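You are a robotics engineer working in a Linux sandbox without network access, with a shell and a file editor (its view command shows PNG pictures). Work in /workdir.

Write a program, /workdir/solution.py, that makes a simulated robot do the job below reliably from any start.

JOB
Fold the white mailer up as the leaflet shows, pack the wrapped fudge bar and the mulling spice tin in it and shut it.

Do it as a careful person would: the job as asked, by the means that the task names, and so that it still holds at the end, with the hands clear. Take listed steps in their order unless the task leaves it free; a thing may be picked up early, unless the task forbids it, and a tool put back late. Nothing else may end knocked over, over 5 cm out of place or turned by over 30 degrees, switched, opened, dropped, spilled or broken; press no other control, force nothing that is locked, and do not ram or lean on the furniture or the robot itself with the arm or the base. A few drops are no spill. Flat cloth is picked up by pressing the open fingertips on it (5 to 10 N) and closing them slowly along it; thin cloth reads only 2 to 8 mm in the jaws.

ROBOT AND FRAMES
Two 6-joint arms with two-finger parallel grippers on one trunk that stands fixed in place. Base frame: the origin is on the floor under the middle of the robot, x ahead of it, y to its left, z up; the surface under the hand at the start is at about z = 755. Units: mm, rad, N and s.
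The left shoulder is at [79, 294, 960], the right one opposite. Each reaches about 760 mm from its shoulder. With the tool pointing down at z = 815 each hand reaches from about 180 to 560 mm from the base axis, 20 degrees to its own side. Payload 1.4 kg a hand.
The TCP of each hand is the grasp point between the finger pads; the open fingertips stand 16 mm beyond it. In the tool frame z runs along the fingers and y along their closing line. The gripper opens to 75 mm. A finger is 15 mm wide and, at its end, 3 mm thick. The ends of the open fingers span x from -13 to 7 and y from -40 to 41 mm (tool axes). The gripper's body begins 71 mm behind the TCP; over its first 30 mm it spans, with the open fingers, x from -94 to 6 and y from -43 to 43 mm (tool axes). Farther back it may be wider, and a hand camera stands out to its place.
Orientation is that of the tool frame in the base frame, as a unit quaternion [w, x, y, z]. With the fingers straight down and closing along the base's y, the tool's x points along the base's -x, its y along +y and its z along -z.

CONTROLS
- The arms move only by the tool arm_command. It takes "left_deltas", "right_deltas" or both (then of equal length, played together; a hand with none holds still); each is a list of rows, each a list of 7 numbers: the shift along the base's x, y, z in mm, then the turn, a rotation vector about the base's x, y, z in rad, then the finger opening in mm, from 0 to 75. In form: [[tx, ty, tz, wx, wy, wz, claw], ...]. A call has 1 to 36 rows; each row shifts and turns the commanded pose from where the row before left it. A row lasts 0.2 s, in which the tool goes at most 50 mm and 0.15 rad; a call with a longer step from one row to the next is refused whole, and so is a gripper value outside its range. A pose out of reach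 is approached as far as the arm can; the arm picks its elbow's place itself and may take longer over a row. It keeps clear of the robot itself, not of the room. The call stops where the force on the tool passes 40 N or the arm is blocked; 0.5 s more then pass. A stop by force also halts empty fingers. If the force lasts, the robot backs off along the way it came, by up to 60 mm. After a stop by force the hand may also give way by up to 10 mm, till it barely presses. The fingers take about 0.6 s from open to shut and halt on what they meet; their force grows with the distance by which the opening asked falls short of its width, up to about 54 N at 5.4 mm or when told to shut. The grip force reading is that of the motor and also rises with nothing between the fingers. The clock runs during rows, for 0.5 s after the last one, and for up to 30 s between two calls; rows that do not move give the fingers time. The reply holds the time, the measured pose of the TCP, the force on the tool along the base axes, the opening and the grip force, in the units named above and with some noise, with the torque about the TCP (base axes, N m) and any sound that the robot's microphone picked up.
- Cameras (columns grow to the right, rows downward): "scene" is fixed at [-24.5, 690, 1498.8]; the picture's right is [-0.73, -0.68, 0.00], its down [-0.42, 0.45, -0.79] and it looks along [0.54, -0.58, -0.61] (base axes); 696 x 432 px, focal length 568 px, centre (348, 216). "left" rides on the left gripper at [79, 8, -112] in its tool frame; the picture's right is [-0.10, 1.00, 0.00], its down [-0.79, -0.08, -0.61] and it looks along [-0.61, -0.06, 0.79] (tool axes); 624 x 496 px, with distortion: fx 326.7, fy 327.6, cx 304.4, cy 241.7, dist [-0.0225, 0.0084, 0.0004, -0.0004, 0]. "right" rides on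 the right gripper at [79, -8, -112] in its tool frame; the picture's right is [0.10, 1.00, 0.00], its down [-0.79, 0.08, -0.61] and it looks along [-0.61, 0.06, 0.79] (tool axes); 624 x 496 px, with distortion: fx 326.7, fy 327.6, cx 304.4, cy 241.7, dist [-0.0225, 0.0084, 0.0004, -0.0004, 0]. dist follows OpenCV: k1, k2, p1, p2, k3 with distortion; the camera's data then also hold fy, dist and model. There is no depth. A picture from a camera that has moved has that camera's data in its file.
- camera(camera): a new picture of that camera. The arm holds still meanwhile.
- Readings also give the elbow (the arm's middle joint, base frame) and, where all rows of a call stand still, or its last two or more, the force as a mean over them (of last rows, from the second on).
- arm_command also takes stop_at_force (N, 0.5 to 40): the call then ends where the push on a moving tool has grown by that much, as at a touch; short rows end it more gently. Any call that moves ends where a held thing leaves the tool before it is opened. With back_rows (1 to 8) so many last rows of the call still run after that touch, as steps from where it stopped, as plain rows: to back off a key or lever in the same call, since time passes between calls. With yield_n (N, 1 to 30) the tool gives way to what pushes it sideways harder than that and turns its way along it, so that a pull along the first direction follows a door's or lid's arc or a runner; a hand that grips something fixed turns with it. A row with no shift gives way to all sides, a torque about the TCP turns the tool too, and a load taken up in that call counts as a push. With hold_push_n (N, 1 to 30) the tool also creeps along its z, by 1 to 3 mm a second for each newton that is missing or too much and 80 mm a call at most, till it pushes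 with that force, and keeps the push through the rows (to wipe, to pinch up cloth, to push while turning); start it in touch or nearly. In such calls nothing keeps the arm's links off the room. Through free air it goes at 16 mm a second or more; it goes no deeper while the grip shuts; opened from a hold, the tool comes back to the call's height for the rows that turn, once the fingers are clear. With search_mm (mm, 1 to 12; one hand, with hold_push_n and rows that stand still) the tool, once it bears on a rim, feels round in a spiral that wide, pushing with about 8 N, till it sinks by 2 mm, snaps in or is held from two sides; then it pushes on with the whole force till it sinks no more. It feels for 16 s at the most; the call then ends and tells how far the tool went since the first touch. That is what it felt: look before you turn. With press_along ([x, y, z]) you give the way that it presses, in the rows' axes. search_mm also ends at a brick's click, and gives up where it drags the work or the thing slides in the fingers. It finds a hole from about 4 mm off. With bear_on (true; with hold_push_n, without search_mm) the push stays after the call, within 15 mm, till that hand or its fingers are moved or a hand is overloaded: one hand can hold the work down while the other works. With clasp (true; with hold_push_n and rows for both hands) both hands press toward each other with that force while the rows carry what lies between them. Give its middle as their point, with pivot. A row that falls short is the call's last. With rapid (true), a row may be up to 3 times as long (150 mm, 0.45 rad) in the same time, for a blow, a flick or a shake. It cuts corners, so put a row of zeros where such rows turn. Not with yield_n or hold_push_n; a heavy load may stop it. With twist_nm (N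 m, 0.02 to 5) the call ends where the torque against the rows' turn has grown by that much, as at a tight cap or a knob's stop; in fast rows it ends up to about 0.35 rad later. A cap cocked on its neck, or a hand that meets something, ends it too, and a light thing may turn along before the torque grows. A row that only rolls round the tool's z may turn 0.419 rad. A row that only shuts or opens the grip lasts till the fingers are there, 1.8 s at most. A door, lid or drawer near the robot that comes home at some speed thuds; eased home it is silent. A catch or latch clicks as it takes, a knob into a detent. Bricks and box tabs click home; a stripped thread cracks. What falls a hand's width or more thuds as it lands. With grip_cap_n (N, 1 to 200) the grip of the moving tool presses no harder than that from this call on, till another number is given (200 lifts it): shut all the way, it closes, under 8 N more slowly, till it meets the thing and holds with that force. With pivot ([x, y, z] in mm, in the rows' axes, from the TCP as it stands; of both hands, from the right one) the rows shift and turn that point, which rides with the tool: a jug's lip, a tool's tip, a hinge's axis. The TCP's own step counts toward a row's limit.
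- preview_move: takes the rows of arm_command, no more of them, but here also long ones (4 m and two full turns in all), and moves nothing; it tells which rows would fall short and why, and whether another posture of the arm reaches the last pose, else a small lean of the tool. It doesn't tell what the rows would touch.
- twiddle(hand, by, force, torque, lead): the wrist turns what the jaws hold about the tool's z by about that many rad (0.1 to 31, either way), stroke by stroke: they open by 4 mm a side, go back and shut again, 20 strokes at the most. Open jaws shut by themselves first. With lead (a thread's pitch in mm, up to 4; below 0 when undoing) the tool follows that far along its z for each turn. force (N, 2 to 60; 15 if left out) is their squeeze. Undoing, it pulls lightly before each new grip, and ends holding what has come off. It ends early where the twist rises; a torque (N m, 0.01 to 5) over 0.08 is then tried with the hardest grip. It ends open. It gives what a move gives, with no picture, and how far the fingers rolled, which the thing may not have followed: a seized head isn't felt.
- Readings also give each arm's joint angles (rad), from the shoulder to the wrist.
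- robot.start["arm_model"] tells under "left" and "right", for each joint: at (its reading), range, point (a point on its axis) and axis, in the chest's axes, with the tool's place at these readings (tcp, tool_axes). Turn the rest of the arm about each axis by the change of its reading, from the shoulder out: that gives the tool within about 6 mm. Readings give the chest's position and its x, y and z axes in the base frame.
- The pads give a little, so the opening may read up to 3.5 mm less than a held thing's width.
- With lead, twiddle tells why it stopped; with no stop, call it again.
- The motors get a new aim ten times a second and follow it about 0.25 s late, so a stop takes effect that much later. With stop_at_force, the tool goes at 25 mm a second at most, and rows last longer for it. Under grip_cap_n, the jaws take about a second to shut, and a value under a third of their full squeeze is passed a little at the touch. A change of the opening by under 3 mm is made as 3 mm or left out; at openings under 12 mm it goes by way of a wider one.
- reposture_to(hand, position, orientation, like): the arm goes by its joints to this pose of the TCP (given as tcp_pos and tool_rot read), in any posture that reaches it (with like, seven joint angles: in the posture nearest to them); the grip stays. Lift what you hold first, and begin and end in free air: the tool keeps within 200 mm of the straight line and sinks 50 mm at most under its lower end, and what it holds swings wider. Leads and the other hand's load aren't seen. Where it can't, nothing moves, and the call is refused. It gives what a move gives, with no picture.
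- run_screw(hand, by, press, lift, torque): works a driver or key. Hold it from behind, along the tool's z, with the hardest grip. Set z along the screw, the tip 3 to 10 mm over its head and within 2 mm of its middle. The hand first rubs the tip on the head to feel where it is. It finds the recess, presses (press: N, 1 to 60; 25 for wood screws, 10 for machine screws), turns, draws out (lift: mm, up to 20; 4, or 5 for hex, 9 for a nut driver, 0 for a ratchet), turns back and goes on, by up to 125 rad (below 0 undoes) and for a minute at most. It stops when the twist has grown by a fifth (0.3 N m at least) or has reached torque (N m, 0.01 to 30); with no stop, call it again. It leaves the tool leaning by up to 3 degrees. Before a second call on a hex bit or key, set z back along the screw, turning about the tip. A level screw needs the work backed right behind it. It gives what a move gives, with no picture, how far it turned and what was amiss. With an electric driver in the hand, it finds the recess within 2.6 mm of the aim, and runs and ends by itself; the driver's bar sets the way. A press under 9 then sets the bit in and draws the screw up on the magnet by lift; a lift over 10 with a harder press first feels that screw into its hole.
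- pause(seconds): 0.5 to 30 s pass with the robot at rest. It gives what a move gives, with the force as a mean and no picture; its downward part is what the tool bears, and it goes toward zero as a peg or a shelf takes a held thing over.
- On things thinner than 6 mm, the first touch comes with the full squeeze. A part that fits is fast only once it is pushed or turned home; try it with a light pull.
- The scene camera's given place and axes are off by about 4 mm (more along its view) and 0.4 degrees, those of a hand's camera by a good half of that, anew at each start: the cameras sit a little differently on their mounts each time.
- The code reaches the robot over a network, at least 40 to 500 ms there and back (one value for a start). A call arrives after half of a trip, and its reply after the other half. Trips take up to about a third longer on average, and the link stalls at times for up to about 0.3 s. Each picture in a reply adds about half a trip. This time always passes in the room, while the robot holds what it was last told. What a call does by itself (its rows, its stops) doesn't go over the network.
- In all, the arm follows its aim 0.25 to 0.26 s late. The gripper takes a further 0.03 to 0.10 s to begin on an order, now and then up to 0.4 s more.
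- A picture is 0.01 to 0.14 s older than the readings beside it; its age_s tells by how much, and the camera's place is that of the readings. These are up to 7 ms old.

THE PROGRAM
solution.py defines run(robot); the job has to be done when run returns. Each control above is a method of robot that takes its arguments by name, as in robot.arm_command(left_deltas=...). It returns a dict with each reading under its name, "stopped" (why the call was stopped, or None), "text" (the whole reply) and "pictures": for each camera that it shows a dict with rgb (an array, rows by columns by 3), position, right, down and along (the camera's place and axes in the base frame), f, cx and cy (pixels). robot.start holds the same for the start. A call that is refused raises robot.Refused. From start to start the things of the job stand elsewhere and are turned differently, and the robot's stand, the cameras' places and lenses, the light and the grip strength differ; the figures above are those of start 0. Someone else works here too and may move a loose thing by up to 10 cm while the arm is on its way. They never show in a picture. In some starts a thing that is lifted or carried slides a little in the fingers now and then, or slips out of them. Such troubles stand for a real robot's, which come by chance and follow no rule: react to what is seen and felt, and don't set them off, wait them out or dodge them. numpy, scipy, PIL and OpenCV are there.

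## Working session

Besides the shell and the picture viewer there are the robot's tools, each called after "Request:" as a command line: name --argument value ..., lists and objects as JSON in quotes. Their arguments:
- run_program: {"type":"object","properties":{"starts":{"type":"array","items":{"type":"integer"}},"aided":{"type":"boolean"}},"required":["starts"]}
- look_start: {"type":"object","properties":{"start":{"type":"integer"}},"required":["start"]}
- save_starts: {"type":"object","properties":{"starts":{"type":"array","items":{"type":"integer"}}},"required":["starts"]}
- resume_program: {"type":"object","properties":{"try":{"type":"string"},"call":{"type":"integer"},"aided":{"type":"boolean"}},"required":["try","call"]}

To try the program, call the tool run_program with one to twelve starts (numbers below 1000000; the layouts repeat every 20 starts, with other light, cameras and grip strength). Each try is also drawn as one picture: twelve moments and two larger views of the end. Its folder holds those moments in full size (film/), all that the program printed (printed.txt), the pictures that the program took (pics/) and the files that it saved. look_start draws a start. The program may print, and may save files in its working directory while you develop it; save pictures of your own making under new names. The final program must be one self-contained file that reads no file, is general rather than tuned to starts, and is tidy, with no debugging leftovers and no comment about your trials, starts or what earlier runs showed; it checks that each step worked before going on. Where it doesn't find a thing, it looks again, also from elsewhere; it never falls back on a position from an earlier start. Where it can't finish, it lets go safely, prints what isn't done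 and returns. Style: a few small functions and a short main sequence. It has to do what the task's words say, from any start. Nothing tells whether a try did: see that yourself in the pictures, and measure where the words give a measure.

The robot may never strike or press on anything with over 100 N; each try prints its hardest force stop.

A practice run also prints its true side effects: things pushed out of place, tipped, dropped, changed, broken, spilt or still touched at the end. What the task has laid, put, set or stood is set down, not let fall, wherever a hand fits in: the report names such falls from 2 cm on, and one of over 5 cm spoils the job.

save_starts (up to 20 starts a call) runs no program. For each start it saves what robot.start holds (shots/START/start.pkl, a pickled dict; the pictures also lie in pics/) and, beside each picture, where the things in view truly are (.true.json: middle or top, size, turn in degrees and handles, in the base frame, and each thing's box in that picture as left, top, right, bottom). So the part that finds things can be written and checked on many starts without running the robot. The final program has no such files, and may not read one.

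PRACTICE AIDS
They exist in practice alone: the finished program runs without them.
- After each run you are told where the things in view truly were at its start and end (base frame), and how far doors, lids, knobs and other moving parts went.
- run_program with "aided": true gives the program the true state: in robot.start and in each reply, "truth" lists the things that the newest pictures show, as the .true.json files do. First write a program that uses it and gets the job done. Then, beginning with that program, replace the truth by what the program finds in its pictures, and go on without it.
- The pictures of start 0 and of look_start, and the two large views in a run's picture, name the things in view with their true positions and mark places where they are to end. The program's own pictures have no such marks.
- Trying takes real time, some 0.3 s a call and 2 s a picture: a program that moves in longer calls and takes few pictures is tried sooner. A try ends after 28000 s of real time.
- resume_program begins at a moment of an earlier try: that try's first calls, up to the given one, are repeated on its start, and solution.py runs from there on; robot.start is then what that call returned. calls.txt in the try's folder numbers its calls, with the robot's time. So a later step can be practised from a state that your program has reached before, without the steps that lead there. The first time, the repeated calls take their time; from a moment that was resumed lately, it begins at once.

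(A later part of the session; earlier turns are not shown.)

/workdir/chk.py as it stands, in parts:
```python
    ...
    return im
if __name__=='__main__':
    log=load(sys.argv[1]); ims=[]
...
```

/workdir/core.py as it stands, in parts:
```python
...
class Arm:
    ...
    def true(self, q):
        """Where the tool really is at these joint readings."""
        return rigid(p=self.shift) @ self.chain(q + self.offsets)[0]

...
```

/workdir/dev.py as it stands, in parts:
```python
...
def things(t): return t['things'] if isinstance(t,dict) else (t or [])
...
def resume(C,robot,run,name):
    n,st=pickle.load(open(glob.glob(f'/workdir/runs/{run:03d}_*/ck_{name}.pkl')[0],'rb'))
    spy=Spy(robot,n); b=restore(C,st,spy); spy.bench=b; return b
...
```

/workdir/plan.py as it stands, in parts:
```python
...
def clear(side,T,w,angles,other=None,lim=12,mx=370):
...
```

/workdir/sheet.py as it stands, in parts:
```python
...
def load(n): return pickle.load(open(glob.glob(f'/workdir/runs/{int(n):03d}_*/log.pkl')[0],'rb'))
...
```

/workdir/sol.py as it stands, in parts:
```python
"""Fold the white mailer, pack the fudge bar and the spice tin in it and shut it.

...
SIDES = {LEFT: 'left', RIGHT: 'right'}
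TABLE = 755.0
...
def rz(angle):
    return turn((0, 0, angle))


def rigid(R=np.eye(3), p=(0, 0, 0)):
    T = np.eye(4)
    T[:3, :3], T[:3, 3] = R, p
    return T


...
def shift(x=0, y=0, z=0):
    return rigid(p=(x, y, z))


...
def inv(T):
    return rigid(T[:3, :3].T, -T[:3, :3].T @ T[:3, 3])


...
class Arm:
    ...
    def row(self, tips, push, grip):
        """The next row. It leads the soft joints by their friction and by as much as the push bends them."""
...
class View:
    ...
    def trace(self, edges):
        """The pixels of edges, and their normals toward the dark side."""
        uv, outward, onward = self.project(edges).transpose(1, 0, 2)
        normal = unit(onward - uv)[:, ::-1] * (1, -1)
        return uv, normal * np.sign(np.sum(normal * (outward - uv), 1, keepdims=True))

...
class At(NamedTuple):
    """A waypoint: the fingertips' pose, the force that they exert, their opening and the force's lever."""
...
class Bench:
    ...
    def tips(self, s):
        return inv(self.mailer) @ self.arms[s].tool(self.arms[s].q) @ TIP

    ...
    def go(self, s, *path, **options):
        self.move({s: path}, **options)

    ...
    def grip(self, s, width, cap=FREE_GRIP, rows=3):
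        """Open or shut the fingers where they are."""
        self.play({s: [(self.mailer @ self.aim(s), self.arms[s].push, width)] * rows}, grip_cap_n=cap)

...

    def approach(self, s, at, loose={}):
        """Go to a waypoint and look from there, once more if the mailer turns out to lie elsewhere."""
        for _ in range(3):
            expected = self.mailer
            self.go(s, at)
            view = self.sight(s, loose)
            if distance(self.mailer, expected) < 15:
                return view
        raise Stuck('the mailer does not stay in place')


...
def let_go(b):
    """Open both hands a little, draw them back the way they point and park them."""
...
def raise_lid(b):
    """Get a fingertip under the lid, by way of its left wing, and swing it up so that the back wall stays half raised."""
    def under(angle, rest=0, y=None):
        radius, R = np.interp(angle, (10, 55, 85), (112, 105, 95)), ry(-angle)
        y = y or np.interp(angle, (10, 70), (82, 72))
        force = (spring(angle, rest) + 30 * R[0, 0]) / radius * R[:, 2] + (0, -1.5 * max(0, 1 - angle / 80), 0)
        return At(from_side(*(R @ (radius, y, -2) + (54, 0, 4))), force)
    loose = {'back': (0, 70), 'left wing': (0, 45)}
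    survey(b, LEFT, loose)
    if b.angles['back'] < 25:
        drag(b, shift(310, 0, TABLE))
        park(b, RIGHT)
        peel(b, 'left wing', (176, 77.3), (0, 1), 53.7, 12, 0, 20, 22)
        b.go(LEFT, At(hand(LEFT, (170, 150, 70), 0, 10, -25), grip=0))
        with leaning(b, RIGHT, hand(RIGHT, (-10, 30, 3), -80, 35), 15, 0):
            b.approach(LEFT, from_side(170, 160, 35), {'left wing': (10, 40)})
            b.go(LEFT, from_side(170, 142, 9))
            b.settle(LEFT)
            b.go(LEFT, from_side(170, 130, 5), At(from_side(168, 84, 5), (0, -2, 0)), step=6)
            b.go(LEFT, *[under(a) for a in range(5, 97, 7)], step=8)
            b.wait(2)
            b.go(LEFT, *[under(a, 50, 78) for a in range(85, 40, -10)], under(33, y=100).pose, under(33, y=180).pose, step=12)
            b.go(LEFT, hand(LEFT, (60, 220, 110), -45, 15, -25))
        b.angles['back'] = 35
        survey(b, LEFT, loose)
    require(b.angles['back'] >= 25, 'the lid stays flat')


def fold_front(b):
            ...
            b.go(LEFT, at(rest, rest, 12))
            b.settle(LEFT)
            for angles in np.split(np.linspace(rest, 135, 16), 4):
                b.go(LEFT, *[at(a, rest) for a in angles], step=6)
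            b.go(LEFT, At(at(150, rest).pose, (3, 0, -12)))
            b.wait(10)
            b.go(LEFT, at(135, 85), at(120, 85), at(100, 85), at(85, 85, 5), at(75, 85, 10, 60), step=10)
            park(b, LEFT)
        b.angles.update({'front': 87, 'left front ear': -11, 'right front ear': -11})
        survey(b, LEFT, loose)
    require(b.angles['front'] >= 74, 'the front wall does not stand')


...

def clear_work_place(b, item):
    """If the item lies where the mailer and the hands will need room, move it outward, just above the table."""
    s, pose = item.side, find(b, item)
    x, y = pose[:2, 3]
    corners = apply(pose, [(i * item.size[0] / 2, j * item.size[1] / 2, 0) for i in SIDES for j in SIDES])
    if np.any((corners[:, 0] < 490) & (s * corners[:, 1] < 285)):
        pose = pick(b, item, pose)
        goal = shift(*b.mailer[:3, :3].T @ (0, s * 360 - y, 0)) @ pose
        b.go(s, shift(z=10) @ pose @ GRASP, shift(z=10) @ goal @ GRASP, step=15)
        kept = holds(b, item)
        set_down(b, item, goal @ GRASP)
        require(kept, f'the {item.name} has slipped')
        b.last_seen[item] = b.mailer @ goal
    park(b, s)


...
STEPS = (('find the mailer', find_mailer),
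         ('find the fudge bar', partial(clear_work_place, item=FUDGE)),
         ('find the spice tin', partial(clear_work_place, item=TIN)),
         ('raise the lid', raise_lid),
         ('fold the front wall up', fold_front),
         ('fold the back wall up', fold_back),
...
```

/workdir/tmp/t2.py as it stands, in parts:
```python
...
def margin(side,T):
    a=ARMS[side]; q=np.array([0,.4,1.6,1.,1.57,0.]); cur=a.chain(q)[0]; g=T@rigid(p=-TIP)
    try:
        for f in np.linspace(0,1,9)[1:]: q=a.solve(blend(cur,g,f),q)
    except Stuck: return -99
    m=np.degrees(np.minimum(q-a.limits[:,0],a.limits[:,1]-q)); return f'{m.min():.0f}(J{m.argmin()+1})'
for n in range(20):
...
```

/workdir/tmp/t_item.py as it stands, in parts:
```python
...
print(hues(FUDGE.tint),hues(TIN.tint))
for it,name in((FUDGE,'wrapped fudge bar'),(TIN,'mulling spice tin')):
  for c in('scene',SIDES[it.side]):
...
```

```bash
cd /workdir && cat > fake.py <<'EOF'
"""Kinematic dry run of sol.py: reach, joint margins, clearances (development only)."""
import sys,pickle,json,inspect; sys.path.insert(0,'/workdir')
import sol, plan
from sol import *
from dev import things
np.set_printoptions(precision=0,suppress=True,linewidth=200)
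class R:
    Refused=RuntimeError
    def __init__(s,n): s.start=pickle.load(open(f'/workdir/shots/{n}/start.pkl','rb'))
def where():
    f=[x for x in inspect.stack() if x.filename.endswith('sol.py') and x.function not in('go','move','play','grip','approach','park','survey')]
    return f'{f[0].function}:{f[0].lineno}' if f else '?'
class F(Bench):
    def play(b,aims,**o):
        w=where(); rec=[]
        for k in range(len(next(iter(aims.values())))):
            for s in aims:
                a=b.arms[s]; a.row(*aims[s][k]); a.q=a.wanted; a.width=max(a.grip,2 if a.grip==0 else 0)
                if w.split(':')[0] in('pick','pack','clear_work_place') and a.grip==0 and (o.get('grip_cap_n')==5 or b.held[s]): a.width=47; b.held[s]=True
                if a.grip>0: b.held[s]=False
            rec.append({s:(b.tips(s),b.arms[s].width,np.degrees(np.minimum(b.arms[s].loaded-b.arms[s].limits[:,0],b.arms[s].limits[:,1]-b.arms[s].loaded))) for s in SIDES})
        b.log.append((w,list(aims),rec,dict(b.angles),b.mailer))
        if w.startswith('seat'): b.clicks=2
        if w.startswith('drag') and o=={} and len(aims)==2: b.dragged=1
    def wait(b,t):
        if t==4: b.angles['left wing' if b.angles['back']<10 else 'front']=20
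    def settle(b,s): pass
    def look(b,c): return None
    def sight(b,s,loose):
        if b.angles['left front ear']>80 and b.angles['left outer']==0 and not b.relaxed: b.angles.update(front=72,back=66); b.relaxed=True
def dry(n,off=None):
    T={}
    for c in('scene','left','right'):
        for t in things(json.load(open(f'/workdir/shots/{n}/pics/000_{c}.true.json'))): T[t['name']]=t
    b=F(R(n)); b.log=[]; b.held={1:False,-1:False}; b.relaxed=False
    b.mailer=shift(*T['white mailer']['centre'][:2],TABLE)
    pos={it:rigid(rz(T[k]['yaw']),(*T[k]['centre'][:2],TABLE)) if k in T else rigid(rz(90),(580,-200,TABLE)) for it,k in((FUDGE,'wrapped fudge bar'),(TIN,'mulling spice tin'))}
    def spot(view,item,middle,span,spread=None):
        if spread is not None: return None
        if span==60: return b.mailer@shift(3,item.side*30,3)
        return b.last_seen.get(item,pos[item])
    sol.spot=spot; sol.calibrate=lambda *a:0
    M=b.mailer
    sol.search_place=lambda v,c,a,s:(100,inv(M)); 
    class V: pose=np.eye(4)
    b.look=lambda c:V
    def sb(b,s,pose,first): b.go(s,At(pose,grip=75),step=45)
    sol.sight_blank=sb
    for what,step in STEPS:
        try: step(b)
        except Stuck as e: print(n,'STUCK',what,e,[f'{x.function}:{x.lineno}' for x in inspect.trace() if x.filename.endswith('sol.py')][:2]); let_go(b)
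    return b
if __name__=='__main__':
    for n in map(int,sys.argv[2:]):
        b=dry(n); print('start',n,'calls',len(b.log),'rows',sum(len(l[2]) for l in b.log)); seen={}
        for w,ss,rec,A,M in b.log:
            for s in ss:
                m=np.min([r[s][2] for r in rec],0)
                if m.min()<5: seen[w,s]=min(seen.get((w,s),(99,)),(round(m.min()),f'J{m.argmin()+1}'))
        print('  limits',*[f'{w}{"LR"[s<0]} {j}:{m}' for (w,s),(m,j) in seen.items()],sep='; ')
        if sys.argv[1]=='c':
            for w,ss,rec,A,M in b.log:
                out={}
                for r in rec[::2]+rec[-1:]:
                    for s in ss:
                        txt=plan.clear(SIDES[s],r[s][0],r[s][1],{k.replace('floor','base'):v for k,v in A.items()},(SIDES[-s],r[-s][0],r[-s][1]),lim=8,mx=M[0,3])
                        for k,d in re.findall(r'(\S+/[^:]+):(-?\d+)',txt):
                            if not k.startswith('tip') and not('other' in k and int(d)>25) and not('robot' in k and int(d)>20): out['LR'[s<0]+' '+k]=min(int(d),out.get('LR'[s<0]+' '+k,99))
                if out: print('  ',w,out)
EOF
time python3 fake.py r $(seq 0 19) 2>&1 | cut -c1-420
```

```text
0 STUCK find the mailer the right hand cannot reach [381.  61. 865.] ['find_mailer:748', 'go:570']
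0 STUCK find the fudge bar the left hand cannot reach [500. 323. 960.] ['clear_work_place:1147', 'find:1089']
0 STUCK find the spice tin the right hand cannot reach [ 500. -312.  960.] ['clear_work_place:1147', 'find:1089']
0 STUCK pack the fudge bar the left hand cannot reach [506. 330. 960.] ['pack:1174', 'find:1089']
0 STUCK pack the spice tin the right hand cannot reach [ 506. -330.  960.] ['pack:1174', 'find:1089']
start 0 calls 258 rows 1597
  limits; let_go:700L J4:-1; let_go:700R J4:-1
1 STUCK find the fudge bar the left hand cannot reach [506. 330. 960.] ['clear_work_place:1147', 'find:1089']
1 STUCK find the spice tin the right hand cannot reach [ 506. -330.  960.] ['clear_work_place:1147', 'find:1089']
1 STUCK pack the fudge bar the left hand cannot reach [506. 330. 960.] ['pack:1174', 'find:1089']
1 STUCK pack the spice tin the right hand cannot reach [ 506. -330.  960.] ['pack:1174', 'find:1089']
start 1 calls 260 rows 1613
  limits; let_go:700L J4:-1; let_go:700R J4:-1
2 STUCK find the fudge bar the left hand cannot reach [506. 330. 960.] ['clear_work_place:1147', 'find:1089']
2 STUCK find the spice tin the right hand cannot reach [ 506. -330.  960.] ['clear_work_place:1147', 'find:1089']
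2 STUCK pack the fudge bar the left hand cannot reach [506. 330. 960.] ['pack:1174', 'find:1089']
2 STUCK pack the spice tin the right hand cannot reach [ 506. -330.  960.] ['pack:1174', 'find:1089']
start 2 calls 260 rows 1613
  limits; find_mailer:743R J4:4; let_go:700L J4:-1; let_go:700R J4:-1
3 STUCK find the fudge bar the left hand cannot reach [506. 330. 960.] ['clear_work_place:1147', 'find:1089']
3 STUCK find the spice tin the right hand cannot reach [ 506. -330.  960.] ['clear_work_place:1147', 'find:1089']
3 STUCK raise the lid the left hand cannot reach [487.  78. 789.] ['raise_lid:867', 'peel:842']
3 STUCK fold the front wall up the front stays flat ['fold_front:896', 'peel:847']
3 STUCK pack the fudge bar the left hand cannot reach [506. 330. 960.] ['pack:1174', 'find:1089']
3 STUCK pack the spice tin the right hand cannot reach [ 506. -330.  960.] ['pack:1174', 'find:1089']
start 3 calls 237 rows 1420
  limits; let_go:700L J4:-1; let_go:700R J4:-1
4 STUCK find the fudge bar the left hand cannot reach [506. 330. 960.] ['clear_work_place:1147', 'find:1089']
4 STUCK find the spice tin the right hand cannot reach [ 506. -330.  960.] ['clear_work_place:1147', 'find:1089']
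4 STUCK raise the lid the left hand cannot reach [488.  79. 789.] ['raise_lid:867', 'peel:842']
4 STUCK fold the front wall up the front stays flat ['fold_front:896', 'peel:847']
4 STUCK pack the fudge bar the left hand cannot reach [506. 330. 960.] ['pack:1174', 'find:1089']
4 STUCK pack the spice tin the right hand cannot reach [ 506. -330.  960.] ['pack:1174', 'find:1089']
start 4 calls 237 rows 1420
  limits; let_go:700L J4:-1; let_go:700R J4:-1
5 STUCK find the mailer the right hand cannot reach [331. 111. 865.] ['find_mailer:748', 'go:570']
5 STUCK find the fudge bar the left hand cannot reach [506. 330. 960.] ['clear_work_place:1147', 'find:1089']
5 STUCK find the spice tin the right hand cannot reach [ 506. -330.  960.] ['clear_work_place:1147', 'find:1089']
5 STUCK pack the fudge bar the left hand cannot reach [506. 330. 960.] ['pack:1174', 'find:1089']
5 STUCK pack the spice tin the right hand cannot reach [ 506. -330.  960.] ['pack:1174', 'find:1089']
start 5 calls 258 rows 1600
  limits; let_go:697R J4:2; let_go:700L J4:-1; let_go:700R J4:-1
6 STUCK find the fudge bar the left hand cannot reach [506. 330. 960.] ['clear_work_place:1147', 'find:1089']
6 STUCK find the spice tin the right hand cannot reach [ 506. -330.  960.] ['clear_work_place:1147', 'find:1089']
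6 STUCK pack the fudge bar the left hand cannot reach [506. 330. 960.] ['pack:1174', 'find:1089']
6 STUCK pack the spice tin the right hand cannot reach [ 506. -330.  960.] ['pack:1174', 'find:1089']
start 6 calls 260 rows 1613
  limits; let_go:700L J4:-1; let_go:700R J4:-1
7 STUCK find the fudge bar the left hand cannot reach [506. 330. 960.] ['clear_work_place:1147', 'find:1089']
7 STUCK find the spice tin the right hand cannot reach [ 506. -330.  960.] ['clear_work_place:1147', 'find:1089']
7 STUCK raise the lid the left hand cannot reach [488.  79. 789.] ['raise_lid:867', 'peel:842']
7 STUCK fold the front wall up the front stays flat ['fold_front:896', 'peel:847']
7 STUCK pack the fudge bar the left hand cannot reach [506. 330. 960.] ['pack:1174', 'find:1089']
7 STUCK pack the spice tin the right hand cannot reach [ 506. -330.  960.] ['pack:1174', 'find:1089']
start 7 calls 237 rows 1420
  limits; let_go:700L J4:-1; let_go:700R J4:-1
8 STUCK find the fudge bar the left hand cannot reach [506. 330. 960.] ['clear_work_place:1147', 'find:1089']
8 STUCK find the spice tin the right hand cannot reach [ 506. -330.  960.] ['clear_work_place:1147', 'find:1089']
8 STUCK pack the fudge bar the left hand cannot reach [506. 330. 960.] ['pack:1174', 'find:1089']
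8 STUCK pack the spice tin the right hand cannot reach [ 506. -330.  960.] ['pack:1174', 'find:1089']
start 8 calls 260 rows 1610
  limits; let_go:700L J4:-1; let_go:700R J4:-1
9 STUCK find the fudge bar the left hand cannot reach [506. 330. 960.] ['clear_work_place:1147', 'find:1089']
9 STUCK find the spice tin the right hand cannot reach [ 506. -330.  960.] ['clear_work_place:1147', 'find:1089']
9 STUCK pack the fudge bar the left hand cannot reach [506. 330. 960.] ['pack:1174', 'find:1089']
9 STUCK pack the spice tin the right hand cannot reach [ 506. -330.  960.] ['pack:1174', 'find:1089']
start 9 calls 260 rows 1613
  limits; let_go:700L J4:-1; let_go:700R J4:-1
10 STUCK find the mailer the right hand cannot reach [388.  83. 886.] ['find_mailer:748', 'go:570']
10 STUCK find the fudge bar the left hand cannot reach [500. 326. 960.] ['clear_work_place:1147', 'find:1089']
10 STUCK find the spice tin the right hand cannot reach [ 500. -309.  960.] ['clear_work_place:1147', 'find:1089']
10 STUCK pack the fudge bar the left hand cannot reach [506. 330. 960.] ['pack:1174', 'find:1089']
10 STUCK pack the spice tin the right hand cannot reach [ 506. -330.  960.] ['pack:1174', 'find:1089']
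start 10 calls 258 rows 1597
  limits; let_go:700L J4:-1; let_go:700R J4:-1
11 STUCK find the fudge bar the left hand cannot reach [506. 330. 960.] ['clear_work_place:1147', 'find:1089']
11 STUCK find the spice tin the right hand cannot reach [ 506. -330.  960.] ['clear_work_place:1147', 'find:1089']
11 STUCK pack the fudge bar the left hand cannot reach [506. 330. 960.] ['pack:1174', 'find:1089']
11 STUCK pack the spice tin the right hand cannot reach [ 506. -330.  960.] ['pack:1174', 'find:1089']
start 11 calls 260 rows 1614
  limits; let_go:700L J4:-1; let_go:700R J4:-1
12 STUCK find the mailer the right hand cannot reach [331. 111. 865.] ['find_mailer:748', 'go:570']
12 STUCK find the fudge bar the left hand cannot reach [506. 330. 960.] ['clear_work_place:1147', 'find:1089']
12 STUCK find the spice tin the right hand cannot reach [ 506. -330.  960.] ['clear_work_place:1147', 'find:1089']
12 STUCK pack the fudge bar the left hand cannot reach [506. 330. 960.] ['pack:1174', 'find:1089']
12 STUCK pack the spice tin the right hand cannot reach [ 506. -330.  960.] ['pack:1174', 'find:1089']
start 12 calls 258 rows 1600
  limits; let_go:697R J4:2; let_go:700L J4:-1; let_go:700R J4:-1
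13 STUCK find the fudge bar the left hand cannot reach [500. 320. 960.] ['clear_work_place:1147', 'find:1089']
13 STUCK find the spice tin the right hand cannot reach [ 500. -316.  960.] ['clear_work_place:1147', 'find:1089']
13 STUCK raise the lid the left hand cannot reach [489.  80. 789.] ['raise_lid:867', 'peel:842']
13 STUCK fold the front wall up the front stays flat ['fold_front:896', 'peel:847']
13 STUCK pack the fudge bar the left hand cannot reach [506. 330. 960.] ['pack:1174', 'find:1089']
13 STUCK pack the spice tin the right hand cannot reach [ 506. -330.  960.] ['pack:1174', 'find:1089']
start 13 calls 237 rows 1423
  limits; let_go:700L J4:-1; let_go:700R J4:-1
14 STUCK find the mailer the right hand cannot reach [388.  83. 886.] ['find_mailer:748', 'go:570']
14 STUCK find the fudge bar the left hand cannot reach [500. 326. 960.] ['clear_work_place:1147', 'find:1089']
14 STUCK find the spice tin the right hand cannot reach [ 500. -309.  960.] ['clear_work_place:1147', 'find:1089']
14 STUCK pack the fudge bar the left hand cannot reach [506. 330. 960.] ['pack:1174', 'find:1089']
14 STUCK pack the spice tin the right hand cannot reach [ 506. -330.  960.] ['pack:1174', 'find:1089']
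start 14 calls 258 rows 1597
  limits; let_go:700L J4:-1; let_go:700R J4:-1
15 STUCK find the fudge bar the left hand cannot reach [506. 330. 960.] ['clear_work_place:1147', 'find:1089']
15 STUCK find the spice tin the right hand cannot reach [ 506. -330.  960.] ['clear_work_place:1147', 'find:1089']
15 STUCK pack the fudge bar the left hand cannot reach [506. 330. 960.] ['pack:1174', 'find:1089']
15 STUCK pack the spice tin the right hand cannot reach [ 506. -330.  960.] ['pack:1174', 'find:1089']
start 15 calls 260 rows 1614
  limits; let_go:700L J4:-1; let_go:700R J4:-1
16 STUCK find the fudge bar the left hand cannot reach [506. 330. 960.] ['clear_work_place:1147', 'find:1089']
16 STUCK find the spice tin the right hand cannot reach [ 506. -330.  960.] ['clear_work_place:1147', 'find:1089']
16 STUCK pack the fudge bar the left hand cannot reach [506. 330. 960.] ['pack:1174', 'find:1089']
16 STUCK pack the spice tin the right hand cannot reach [ 506. -330.  960.] ['pack:1174', 'find:1089']
start 16 calls 260 rows 1615
  limits; let_go:700L J4:-1; let_go:700R J4:-1
17 STUCK find the mailer the right hand cannot reach [331. 111. 865.] ['find_mailer:748', 'go:570']
17 STUCK find the fudge bar the left hand cannot reach [506. 330. 960.] ['clear_work_place:1147', 'find:1089']
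17 STUCK find the spice tin the right hand cannot reach [ 506. -330.  960.] ['clear_work_place:1147', 'find:1089']
17 STUCK pack the fudge bar the left hand cannot reach [506. 330. 960.] ['pack:1174', 'find:1089']
17 STUCK pack the spice tin the right hand cannot reach [ 506. -330.  960.] ['pack:1174', 'find:1089']
start 17 calls 258 rows 1600
  limits; find_mailer:743L J4:3; let_go:697R J4:2; let_go:700L J4:-1; let_go:700R J4:-1
18 STUCK find the fudge bar the left hand cannot reach [506. 330. 960.] ['clear_work_place:1147', 'find:1089']
18 STUCK find the spice tin the right hand cannot reach [ 506. -330.  960.] ['clear_work_place:1147', 'find:1089']
18 STUCK pack the fudge bar the left hand cannot reach [506. 330. 960.] ['pack:1174', 'find:1089']
18 STUCK pack the spice tin the right hand cannot reach [ 506. -330.  960.] ['pack:1174', 'find:1089']
start 18 calls 260 rows 1613
  limits; let_go:700L J4:-1; let_go:700R J4:-1
19 STUCK find the fudge bar the left hand cannot reach [506. 330. 960.] ['clear_work_place:1147', 'find:1089']
19 STUCK find the spice tin the right hand cannot reach [ 506. -330.  960.] ['clear_work_place:1147', 'find:1089']
19 STUCK pack the fudge bar the left hand cannot reach [506. 330. 960.] ['pack:1174', 'find:1089']
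19 STUCK pack the spice tin the right hand cannot reach [ 506. -330.  960.] ['pack:1174', 'find:1089']
start 19 calls 260 rows 1613
  limits; let_go:700L J4:-1; let_go:700R J4:-1
real	0m46.982s
user	0m46.483s
sys	0m0.184s
```

```bash
cd /workdir && ls && wc -l src/*.py && cat src/a_base.py
```

```text
__pycache__
build.sh
chk.py
core.py
dev.py
exp_common.py
fake.py
last.sh
pics
plan.py
runs
sheet.py
shots
sol.py
solution.py
src
start0
tmp
vis.py
  532 src/a_base.py
  218 src/b_bench.py
  593 src/c_steps.py
 1343 total
"""Fold the white mailer, pack the fudge bar and the spice tin in it and shut it.

Lengths are in mm, angles in degrees and forces in N. A hand's pose is that of its fingertips in the mailer's frame:
the origin is on the table under the middle of the mailer's floor, x points toward its lid and y to the left.
A hand, or a side of the mailer, is named by the sign s of its y.
"""
import copy
import re
from contextlib import contextmanager, suppress
from functools import partial
from typing import NamedTuple

import cv2
import numpy as np
from scipy.ndimage import map_coordinates
from scipy.optimize import least_squares
from scipy.spatial.transform import Rotation

LEFT, RIGHT = 1, -1
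SIDES = {LEFT: 'left', RIGHT: 'right'}
TABLE = 755.0


class Stuck(Exception):
    """A step did not work."""


def require(condition, trouble):
    if not condition:
        raise Stuck(trouble)


# ---------------------------------------------------------------- geometry

def vec(*a):
    return np.array(a, float)


def unit(v):
    return v / (np.linalg.norm(v, axis=-1, keepdims=True) + 1e-12)


def turn(v):
    return cv2.Rodrigues(np.radians(np.asarray(v, float)))[0]


def turn_of(R):
    return np.degrees(Rotation.from_matrix(R[:3, :3]).as_rotvec())


def rx(angle):
    return turn((angle, 0, 0))


def ry(angle):
    return turn((0, angle, 0))


def rz(angle):
    return turn((0, 0, angle))


def rigid(R=np.eye(3), p=(0, 0, 0)):
    T = np.eye(4)
    T[:3, :3], T[:3, 3] = R, p
    return T


def about(point, R):
    return rigid(R, point - R @ point)


def shift(x=0, y=0, z=0):
    return rigid(p=(x, y, z))


def apply(T, P):
    return np.asarray(P, float) @ T[:3, :3].T + T[:3, 3]


def inv(T):
    return rigid(T[:3, :3].T, -T[:3, :3].T @ T[:3, 3])


def blend(A, B, f):
    return rigid(turn(f * turn_of(B @ inv(A))) @ A[:3, :3], A[:3, 3] + f * (B - A)[:3, 3])


def distance(A, B):
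    return np.linalg.norm((A - B)[:3, 3])


def yaw_of(T):
    return np.degrees(np.arctan2(T[1, 0], T[0, 0]))


def inside(outline, P):
    a = np.array(outline, float)
    b = np.roll(a, -1, 0)
    x, y = P[..., :1], P[..., 1:2]
    cut = a[:, 0] + (y - a[:, 1]) * (b[:, 0] - a[:, 0]) / (b[:, 1] - a[:, 1] + 1e-12)
    return (((a[:, 1] > y) != (b[:, 1] > y)) & (x < cut)).sum(-1) % 2 == 1


def hand(s, p, yaw=0, pitch=0, roll=0):
    """A pose of the left hand, or its mirror image for the right. Unturned, the fingers point down and the camera
    looks ahead; pitch lifts the fingers that way, roll swings them to the left and yaw turns all about the vertical."""
    return rigid(rz(s * yaw) @ rx(s * roll) @ ry(180 - pitch), (p[0], s * p[1], p[2]))


def withdrawn(pose, by):
    return pose @ shift(z=-by)


def down(force):
    return vec(0, 0, -force)


# ---------------------------------------------------------------- the arms

JOINTS = [0, 1, 3, 4, 5, 6]
JOINT_STIFFNESS = vec(80, 80, 80, 10, 10, 10) * 1000
JOINT_LAG = np.radians([[-0.17, -0.5, -0.7, -0.18, -0.35, -0.25], [0.17, 0.75, 0.18, 0.48, 0.3, 0.25]])
TIP = shift(6, 0, 15)
CAMERA_MOUNT = {LEFT: rigid(turn((-28.45, -31.35, 91.77)), (79.5, 7.9, -112.2)),
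                RIGHT: rigid(turn((-30.58, -27.70, 81.11)), (79.3, -7.6, -111.5))}
FINGER_OUTLINE = vec((8.3, 15.2, -35.8), (8.1, 6.3, -13.9), (8.0, 1.4, 15.0), (8.5, 0, 15.3), (-4.9, 0, 12.3),
                     (-26.3, 0, -12))
FINGER_PARTS = [vec((8.5, 0, 15.3), (8, 1.4, 15), (-5, 0, 12.3), (8, 6.3, -14), (8, 0, -14), (-28, 0, -14),
                    (-28, 5, -14)),
                vec((8, 6.3, -14), (8, 0, -14), (-28, 0, -14), (8, 26, -64), (8, 0, -64), (-75, 0, -64),
                    (-75, 26, -64))]
HAND_BODY = vec(*[(x, y, z) for x in (-94, 10) for y in (-48, 48) for z in (-60, -125)])


class Arm:
    """One arm: its kinematics, the errors of its readings and the pose that it was last told."""

    def __init__(self, s, start):
        self.name = SIDES[s]
        model, chest = start['arm_model'][self.name], vec(*start['chest position'])
        self.home = np.array(model['at'])[JOINTS]
        self.limits = np.array(model['range'])[JOINTS]
        self.points = np.array(model['point'])[JOINTS] + chest
        self.axes = unit(np.array(model['axis'])[JOINTS])
        self.rest = rigid(Rotation.from_matrix(np.array(model['tool_axes']).T).as_matrix(), model['tcp'] + chest)
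        self.offsets, self.height = np.zeros(6), 0.0
        self.mount, self.lag = CAMERA_MOUNT[s], JOINT_LAG.copy()
        self.read(start)
        self.grip = self.width
        self.restart()
        self.stopped = False

    def read(self, reply):
        w, *xyz = reply[self.name + '_tool_rot']
        self.reading = rigid(Rotation.from_quat([*xyz, w]).as_matrix(), reply[self.name + '_tcp_pos'])
        self.q = self.solve(self.reading, np.array(reply[self.name + '_joint angles'])[JOINTS])
        self.width = reply[self.name + '_width']

    def restart(self):
        """After a stop, the robot takes the measured pose as its command."""
        self.told, self.push, self.stopped = self.reading, np.zeros((2, 3)), True
        self.wanted, self.loaded, self.rising = self.q, self.q, np.zeros(6, int)

    def chain(self, q):
        T, points, axes = np.eye(4), [], []
        for point, axis, angle in zip(self.points, self.axes, np.degrees(q - self.home)):
            points.append(apply(T, point))
            axes.append(T[:3, :3] @ axis)
            T = T @ about(point, turn(axis * angle))
        return T @ self.rest, np.array(points), np.array(axes)

    def solve(self, goal, q):
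        for _ in range(40):
            T, points, axes = self.chain(q)
            miss = np.r_[(goal - T)[:3, 3], 200 * np.radians(turn_of(goal @ inv(T)))]
            if np.abs(miss).max() < 0.03:
                return q
            J = np.vstack([np.cross(axes, T[:3, 3] - points).T, 200 * axes.T])
            step = np.linalg.solve(J.T @ J + 30 * np.eye(6), J.T @ miss)
            q = np.clip(q + step * min(1, 0.3 / np.abs(step).max()), *(self.limits + [-0.3, 0.3]).T)
        raise Stuck(f'the {self.name} hand cannot reach {goal[:3, 3].round()}')

    def tool(self, q):
        """Where the tool truly is at these joint readings."""
        return shift(z=self.height) @ self.chain(q + self.offsets)[0]

    def joints_for(self, tips, q):
        return self.solve(shift(z=-self.height) @ tips @ inv(TIP), q + self.offsets) - self.offsets

    def row(self, tips, push, grip):
        """The next row. It leads the soft joints by their friction and by as much as the push bends them."""
        self.wanted, self.push, self.grip = self.joints_for(tips, self.wanted), push, grip
        T, points, axes = self.chain(self.wanted)
        torques = np.cross(axes, (T @ TIP)[:3, 3] - points) @ push[0] + axes @ push[1]
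        loaded = self.wanted + torques / JOINT_STIFFNESS
        self.rising = np.where(np.abs(loaded - self.loaded) > 4e-4, loaded > self.loaded, self.rising)
        self.loaded = loaded
        T = self.chain(np.clip(loaded + self.lag[self.rising, range(6)], *(self.limits + [0.02, -0.02]).T))[0]
        step, spin = (T - self.told)[:3, 3], turn_of(T @ inv(self.told))
        step, spin = step / max(1, np.linalg.norm(step) / 49), spin / max(1, np.linalg.norm(spin) / 8.5)
        self.told = rigid(turn(spin) @ self.told[:3, :3], self.told[:3, 3] + step)
        return [*step.tolist(), *np.radians(spin).tolist(), float(grip)]

    def learn_lag(self):
        """Put what is missing in free air down to friction, or after a stop to the command that the robot took."""
        if self.stopped:
            wanted, self.stopped = self.chain(self.wanted)[0], False
            self.told = rigid((self.reading @ inv(wanted) @ self.told)[:3, :3],
                              (self.told + self.reading - wanted)[:3, 3])
        else:
            miss = np.clip(self.wanted - self.q, -0.01, 0.01)
            self.lag[self.rising, range(6)] += 0.8 * miss
            self.rising = np.where(np.abs(miss) > 1e-3, miss > 0, self.rising)

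    def hand_parts(self):
        fingers = [part * (1, s, 1) + (0, s * self.width / 2, 0) for s in SIDES for part in FINGER_PARTS]
        return [apply(self.tool(self.q), part) for part in fingers + [HAND_BODY]]


# ---------------------------------------------------------------- pictures

class View:
    """One picture, with its lens and the pose of its camera. Its methods take points in the camera's frame.

    An edge is a point on a bright-to-dark step, with two neighbours: one on the dark side and one along the step."""

    def __init__(self, picture):
        self.rgb = picture['rgb']
        axes = np.column_stack([picture['right'], picture['down'], picture['along']])
        self.pose = rigid(Rotation.from_matrix(axes).as_matrix(), picture['position'])
        self.focal = vec(picture['f'], picture.get('fy', picture['f']))
        self.centre = vec(picture['cx'], picture['cy'])
        self.dist = picture.get('dist', (0, 0))
        self.light = cv2.GaussianBlur(self.rgb.min(-1).astype('f4'), (0, 0), 0.7)
        self.hidden = np.ones(self.light.shape, 'u1')
        self.hidden[2:-2, 2:-2] = 0

    def project(self, P):
        xy = P[..., :2] / np.maximum(P[..., 2:], 5)
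        r = np.minimum((xy ** 2).sum(-1, keepdims=True), 2)
        return self.centre + self.focal * xy * (1 + r * (self.dist[0] + r * self.dist[1]))

    def hide(self, P, margin):
        if P[:, 2].max() > 5:
            hull = cv2.convexHull(np.clip(self.project(P), -5000, 5000).astype('i4'))
            cv2.fillConvexPoly(self.hidden, hull, 1)
            cv2.polylines(self.hidden, [hull], True, 1, 2 * margin)

    def trace(self, edges):
        """The pixels of edges, and their normals toward the dark side."""
        uv, outward, onward = self.project(edges).transpose(1, 0, 2)
        normal = unit(onward - uv)[:, ::-1] * (1, -1)
        return uv, normal * np.sign(np.sum(normal * (outward - uv), 1, keepdims=True))

    def nearest_steps(self, edges, reach):
        """For each edge: the clearest step within reach, the normal, the step's height and if it can be seen."""
        uv, normal = self.trace(edges)
        out = np.arange(-reach - 1, reach + 1.1, 0.5)
        at = np.moveaxis(uv[:, None] + normal[:, None] * out[:, None], -1, 0)[::-1]
        line = map_coordinates(self.light, at, order=1, mode='nearest')
        free = map_coordinates(self.hidden, at, order=0, cval=1) == 0
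        drop, out = (line[:, :-2] - line[:, 2:]) * free[:, 1:-1], out[1:-1]
        k = np.clip(np.argmax(drop * (1 - 0.5 * np.abs(out) / (reach + 1)), 1), 1, len(out) - 2)
        before, height, after = (drop[np.arange(len(uv)), k + d] for d in (-1, 0, 1))
        found = out[k] + 0.5 * np.clip(0.5 * (before - after) / np.minimum(before - 2 * height + after, -1e-6), -1, 1)
        return uv + normal * found[:, None], normal, height, free[:, len(out) // 2 + 1] & (edges[:, 0, 2] > 25)

    def step_maps(self, reach):
        """For eight directions: how much each pixel speaks for a step within reach of it."""
        level = np.log(self.light + 20)
        slope = (cv2.Sobel(level, -1, 1, 0) + 1j * cv2.Sobel(level, -1, 0, 1)) / 8
        disc = cv2.getStructuringElement(cv2.MORPH_ELLIPSE, (2 * reach + 1,) * 2)
        maps = []
        for k in range(8):
            fall = -slope * np.exp(-1j * k * np.pi / 4)
            clear = np.clip((fall.real - 0.7 * np.abs(fall.imag) - 0.015) / 0.05, 0, 1) * (self.hidden == 0)
            near = cv2.dilate(clear, disc)
            maps.append((near - 0.25 - 0.5 * cv2.blur(near, (61, 61))) * (self.hidden == 0))
        return np.array(maps)

    def support(self, maps, edges, shifts=np.zeros((1, 3))):
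        """How much the picture speaks for the edges at each of the shifts."""
        direction = np.rint(np.arctan2(*self.trace(edges)[1].T[::-1]) * 4 / np.pi).astype(int) % 8
        uv = np.clip(self.project(edges[:, 0] + shifts[:, None]) + 0.5, 0, np.array(maps.shape[:0:-1]) - 1).astype(int)
        return maps[direction, uv[..., 1], uv[..., 0]].sum(1)

    def fit(self, shape, spread, reaches):
        """Fit a shape's parameters, which lie within about spread of zero, to the steps in the picture.

        shape(x) picks the edges that show at x and gives the function that places them. Gives the parameters and
        the numbers of edges that match and that are in view."""
        x = np.zeros(len(spread))
        for reach in reaches:
            place = shape(x)
            uv, normal, height, visible = self.nearest_steps(place(x), reach)
            good = visible & (height > 8)

            def misses(x):
                return np.sum((self.project(place(x)[good, 0]) - uv[good]) * normal[good], 1)
            for _ in range(3):
                miss = misses(x)
                J = np.column_stack([(misses(x + d) - miss) / 0.01 for d in 0.01 * np.eye(len(x))])
                weight = 0.3 / (1 + (miss / max(0.6, reach / 5)) ** 2)
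                x = x - np.linalg.solve(J.T @ (weight[:, None] * J) + np.diag(spread ** -2),
                                        J.T @ (weight * miss) + x / spread ** 2)
        return x, np.sum(np.abs(misses(x)) < 1.2), visible.sum()


def edges_along(points, spacing, outward):
    """Edges at even spacing on a polyline; outward(point, direction) points to their dark side."""
    edges = []
    for a, b in zip(points[:-1], points[1:]):
        n, onward = max(1, int(np.linalg.norm(b - a) / spacing)), unit(b - a)
        for p in a + np.outer((np.arange(n) + 0.5) / n, b - a):
            edges.append((p, p + 0.1 * unit(outward(p, onward)), p + 0.1 * onward))
    return np.array(edges)


def edges_around(outline, spacing, sense=1):
    """Edges on a level outline that is bright inside (sense 1) or dark inside (sense -1)."""
    sense *= np.sign(cv2.contourArea(np.float32(outline), True))
    return edges_along(np.c_[outline, np.zeros(len(outline))], spacing, lambda p, t: np.cross(t, (0, 0, sense)))


def nudged(pose, x, pivot):
    return shift(*x[:3]) @ about(pivot, turn(x[3:6])) @ pose


def fit_mount(view, arm):
    """Where a hand's camera sits, from the outline of its dark fingers."""
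    eye = arm.mount[:3, 3]
    edges = np.vstack([edges_along(FINGER_OUTLINE * (1, s, 1) + (0, s * arm.width / 2, 0), 1.5,
                                   lambda p, t: s * np.cross(p - eye, t)) for s in SIDES])
    view = copy.copy(view)
    view.light, view.hidden = cv2.GaussianBlur(view.rgb.max(-1).astype('f4'), (0, 0), 0.6), 0 * view.hidden
    x = view.fit(lambda _: lambda x: apply(inv(shift(*x) @ arm.mount), edges), vec(4, 4, 4), (14, 8, 4, 2.5))[0]
    return shift(*x) @ arm.mount


# ---------------------------------------------------------------- the mailer

CARD = 3.0


def part(s, name):
    return f'{SIDES[s]} {name}'


def mailer_panels():
    """name: (parent, point on its crease, axis of its fold, outline), as the blank lies flat."""
    def mirrored(*half):
        return list(half) + [(x, -y) for x, y in half[::-1]]
    front = mirrored((-54, 86.5), (-116, 86.5), (-116, 10.5), (-108.5, 7.5), (-105.5, 0.1))
    flap = mirrored((220, 74), (257, 74), (265, 72.5), (271, 68), (275.5, 62), (277, 54))
    ear = [(57.3, 87), (57.3, 133), (60.5, 137), (98, 137), (113, 112), (114, 87)]
    wing = [(118, 79), (121, 92), (127, 101), (137, 111), (150, 122), (162, 131), (196, 131), (215, 79)]
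    panels = {'floor': (None, (0, 0), (1, 0, 0), mirrored((-54, 88), (54, 88))),
              'front': ('floor', (-54, 0), (0, 1, 0), front),
              'back': ('floor', (54, 0), (0, -1, 0), mirrored((54, 86.5), (115, 86.5))),
              'lid': ('back', (115, 0), (0, -1, 0), mirrored((115, 78), (220, 78))),
              'flap': ('lid', (220, 0), (0, -1, 0), flap)}
    for s in SIDES:
        for name, parent, crease, outline in (
                ('front ear', 'front', 85.3, [(-x, y) for x, y in ear]),
                ('back ear', 'back', 85.3, ear),
                ('wing', 'lid', 77.3, wing),
                ('outer', 'floor', 88.3, [(56, 88), (56, 150), (-56, 150), (-56, 88)]),
                ('top', part(s, 'outer'), 149.4, [(52, 150), (52, 156), (-52, 156), (-52, 150)]),
                ('inner', part(s, 'top'), 155.6, [(52, 156), (49.5, 218), (-49.5, 218), (-52, 156)])):
            panels[part(s, name)] = (parent, (0, s * crease), (s, 0, 0), [(x, s * y) for x, y in outline])
    return panels


PANELS = mailer_panels()
SLOTS = [[(x, y), (x, y + 4.5), (x + 22.3, y + 4.5), (x + 22.3, y), (x, y)] for x in (17.8, -40.1) for y in (80.5, -85)]


def cut_edges():
    """The cut edges of the flat blank, and for each the number of its panel."""
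    found = [(0, edges_around(slot, 3, -1)) for slot in SLOTS]
    for k, (name, (parent, _, _, outline)) in enumerate(PANELS.items()):
        if name not in ('floor', 'back', 'lid'):
            edges = edges_around(outline, 3)
            beyond = edges[:, 0] + 20 * (edges[:, 1] - edges[:, 0])
            joined = [inside(panel[3], beyond) for other, panel in PANELS.items() if name == panel[0] or other == parent]
            found.append((k, edges[~np.any(joined, 0)]))
    return np.vstack([edges for _, edges in found]), np.hstack([[k] * len(edges) for k, edges in found]).astype(int)


EDGES, EDGE_PANEL = cut_edges()


def panel_poses(angles):
    """Each panel's map from the flat blank to the mailer's frame."""
    poses = {}
    for name, (parent, crease, axis, _) in PANELS.items():
        fold = about(vec(*crease, CARD / 2), turn(angles.get(name, 0) * vec(*axis)))
        poses[name] = poses.get(parent, np.eye(4)) @ fold
    return poses


def on_panel(name, point, angles):
    """Where a point of the flat blank lies once folded, and which way its panel goes on folding."""
    pose = panel_poses(angles)[name]
    return apply(pose, point), pose[:3, 2]


def folded(edges, panel, angles):
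    stack = np.array(list(panel_poses(angles).values()))[panel]
    return np.einsum('nij,nkj->nki', stack[:, :3, :3], edges) + stack[:, None, :3, 3]


def in_sight(P, eye, angles, panel=-1):
    """Which of these points no panel but their own hides from an eye."""
    seen = np.ones(len(P), bool)
    for k, (name, pose) in enumerate(panel_poses(angles).items()):
        a, b = (apply(shift(z=-CARD / 2) @ inv(pose), p) for p in (eye, P))
        f = a[2] / (a[2] - b[:, 2] + 1e-9)
        seen &= ~((f > 0) & (f < 0.99) & (panel != k) & inside(PANELS[name][3], a + f[:, None] * (b - a)))
    return seen


def edges_in_sight(eye, angles):
    """The flat edges that an eye sees, on the faces that are turned to it, and their panels."""
    height = np.array([apply(inv(pose), eye)[2] for pose in panel_poses(angles).values()])[EDGE_PANEL]
    edges = EDGES + (height > CARD / 2)[:, None, None] * vec(0, 0, CARD)
    P = folded(edges, EDGE_PANEL, angles)[:, 0]
    seen = (np.abs(height) > 0.08 * np.linalg.norm(P - eye, axis=1)) & in_sight(P, eye, angles, EDGE_PANEL)
    return edges[seen], EDGE_PANEL[seen]


def mailer_edges(camera, angles):
    return folded(*edges_in_sight(camera[:3, 3], angles), angles)


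def search_place(view, camera, angles, span):
    """Slide and turn the mailer on the table by up to span: the best support, and the camera's pose in its frame."""
    edges, maps = mailer_edges(camera, angles)[::2], view.step_maps(5)
    steps = np.arange(-span, span + 1, 4)
    shifts = vec(*[(x, y, 0) for x in steps for y in steps])
    found = []
    for yaw in 2.5 * np.arange(-min(span // 8, 12), min(span // 8, 12) + 1):
        support = view.support(maps, apply(inv(camera) @ rigid(rz(yaw)), edges), shifts @ camera[:3, :3])
        support -= (np.linalg.norm(shifts, axis=1) + 2 * abs(yaw)) / span
        found.append((support.max(), inv(rigid(rz(yaw), shifts[support.argmax()])) @ camera))
    return max(found, key=lambda place: place[0])


def search_angles(view, camera, angles, loose):
    """Try each loose crease through its range (name: low, high) and keep the angle with the best support."""
    maps, angles = view.step_maps(3), dict(angles)
    for name in [name for name in PANELS if name in loose]:
        def support(angle):
            edges = apply(inv(camera), mailer_edges(camera, {**angles, name: angle}))
            return view.support(maps, edges)[0] - abs(angle - angles[name]) / 30
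        angles[name] = max([angles[name], *np.arange(*loose[name], 3.0)], key=support)
    return angles


def fit_mailer(view, camera, angles, loose, spread, reaches):
    """Refine the camera's pose in the mailer's frame and the loose creases; also gives the matches and edges."""
    def state(x):
        moved = {name: angles[name] + d for name, d in zip(loose, x[6:])}
        return nudged(camera, x, apply(camera, (0, 0, 140))), {**angles, **moved}

    def shape(x):
        pose, now = state(x)
        seen = edges_in_sight(pose[:3, 3], now)

        def place(x):
            pose, now = state(x)
            return apply(inv(pose), folded(*seen, now))
        return place
    x, matches, count = view.fit(shape, np.r_[spread, [5.0] * len(loose)], reaches)
    return *state(x), matches, count


# ---------------------------------------------------------------- the things to pack

class Item(NamedTuple):
    """A flat thing with a white label on top; tint is the step in hues from the label to its rim."""
    name: str
    side: int
    size: tuple
    label: tuple
    tint: tuple


FUDGE = Item('fudge bar', LEFT, (92, 46, 18), (59.5, 36), (-0.19, 0.2, 0.32))
TIN = Item('spice tin', RIGHT, (81, 49, 18), (57.5, 34.5), (-0.3, -0.38, 0.24))


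def hues(rgb):
    """Brightness, red against green and green against blue, such that a change of light adds the same to all pixels."""
    return np.log(np.float32(rgb) + 6) @ np.float32([(0, 1, 0), (0.4, -1, 1), (0, 0, -1)])


def search_label(view, item, middle, span):
    """Where round middle the item lies level: how many sides of its label match (up to 4), and its pose."""
    cell, tint, colours = 1.5, vec(*item.tint), hues(view.rgb)
    steps = np.arange(-span, span + 1, cell)
    grid = np.stack(np.meshgrid(steps, steps, [item.size[2]], indexing='ij'), -1)[:, :, 0]
    found = []
    for yaw in range(0, 180, 5):
        frame = middle @ rigid(rz(yaw))
        top = cv2.remap(colours, view.project(apply(inv(view.pose) @ frame, grid)).astype('f4'), None, cv2.INTER_LINEAR)
        sides = 0
        for axis in (0, 1):
            band = cv2.blur(top, (int(0.8 * item.label[1 - axis] / cell) | 1, 1)[::1 - 2 * axis])
            half = round(item.label[axis] / 2 / cell)
            for way in (1, -1):
                rim, *label = (np.roll(band, -way * (half + d), axis) for d in (2, -1, -2, -3))
                step = rim - np.mean(label, 0)
                share = np.clip(step @ tint / (tint @ tint), 0.7, 1.2)[..., None]
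                sides = sides + np.maximum(1 - np.linalg.norm(step / share - tint, axis=-1) / np.linalg.norm(tint), 0)
        i, j = np.unravel_index(sides.argmax(), sides.shape)
        found.append((sides[i, j], frame @ shift(steps[i], steps[j])))
    return max(found, key=lambda place: place[0])


def spot(view, item, middle, span, spread=vec(3, 3, 8, 0.5, 0.5, 4)):
    """The item's pose, if its label shows within span of middle; spread tells how freely it may be fitted."""
    sides, pose = search_label(view, item, middle, span + 40)
    x, y = np.array(item.label) / 2
    edges = edges_around([(x, y), (-x, y), (-x, -y), (x, -y), (x, y)], 2) + (0, 0, item.size[2])
    reach = max(3, 2 * view.focal[0] / distance(view.pose, pose))

    def moved(x):
        return pose @ nudged(np.eye(4), x, vec(0, 0, item.size[2]))
    x, matches, _ = view.fit(lambda _: lambda x: apply(inv(view.pose) @ moved(x), edges), spread, (reach, reach, 3, 2))
    return moved(x) if sides > 1.5 and matches > 0.45 * len(edges) else None
```

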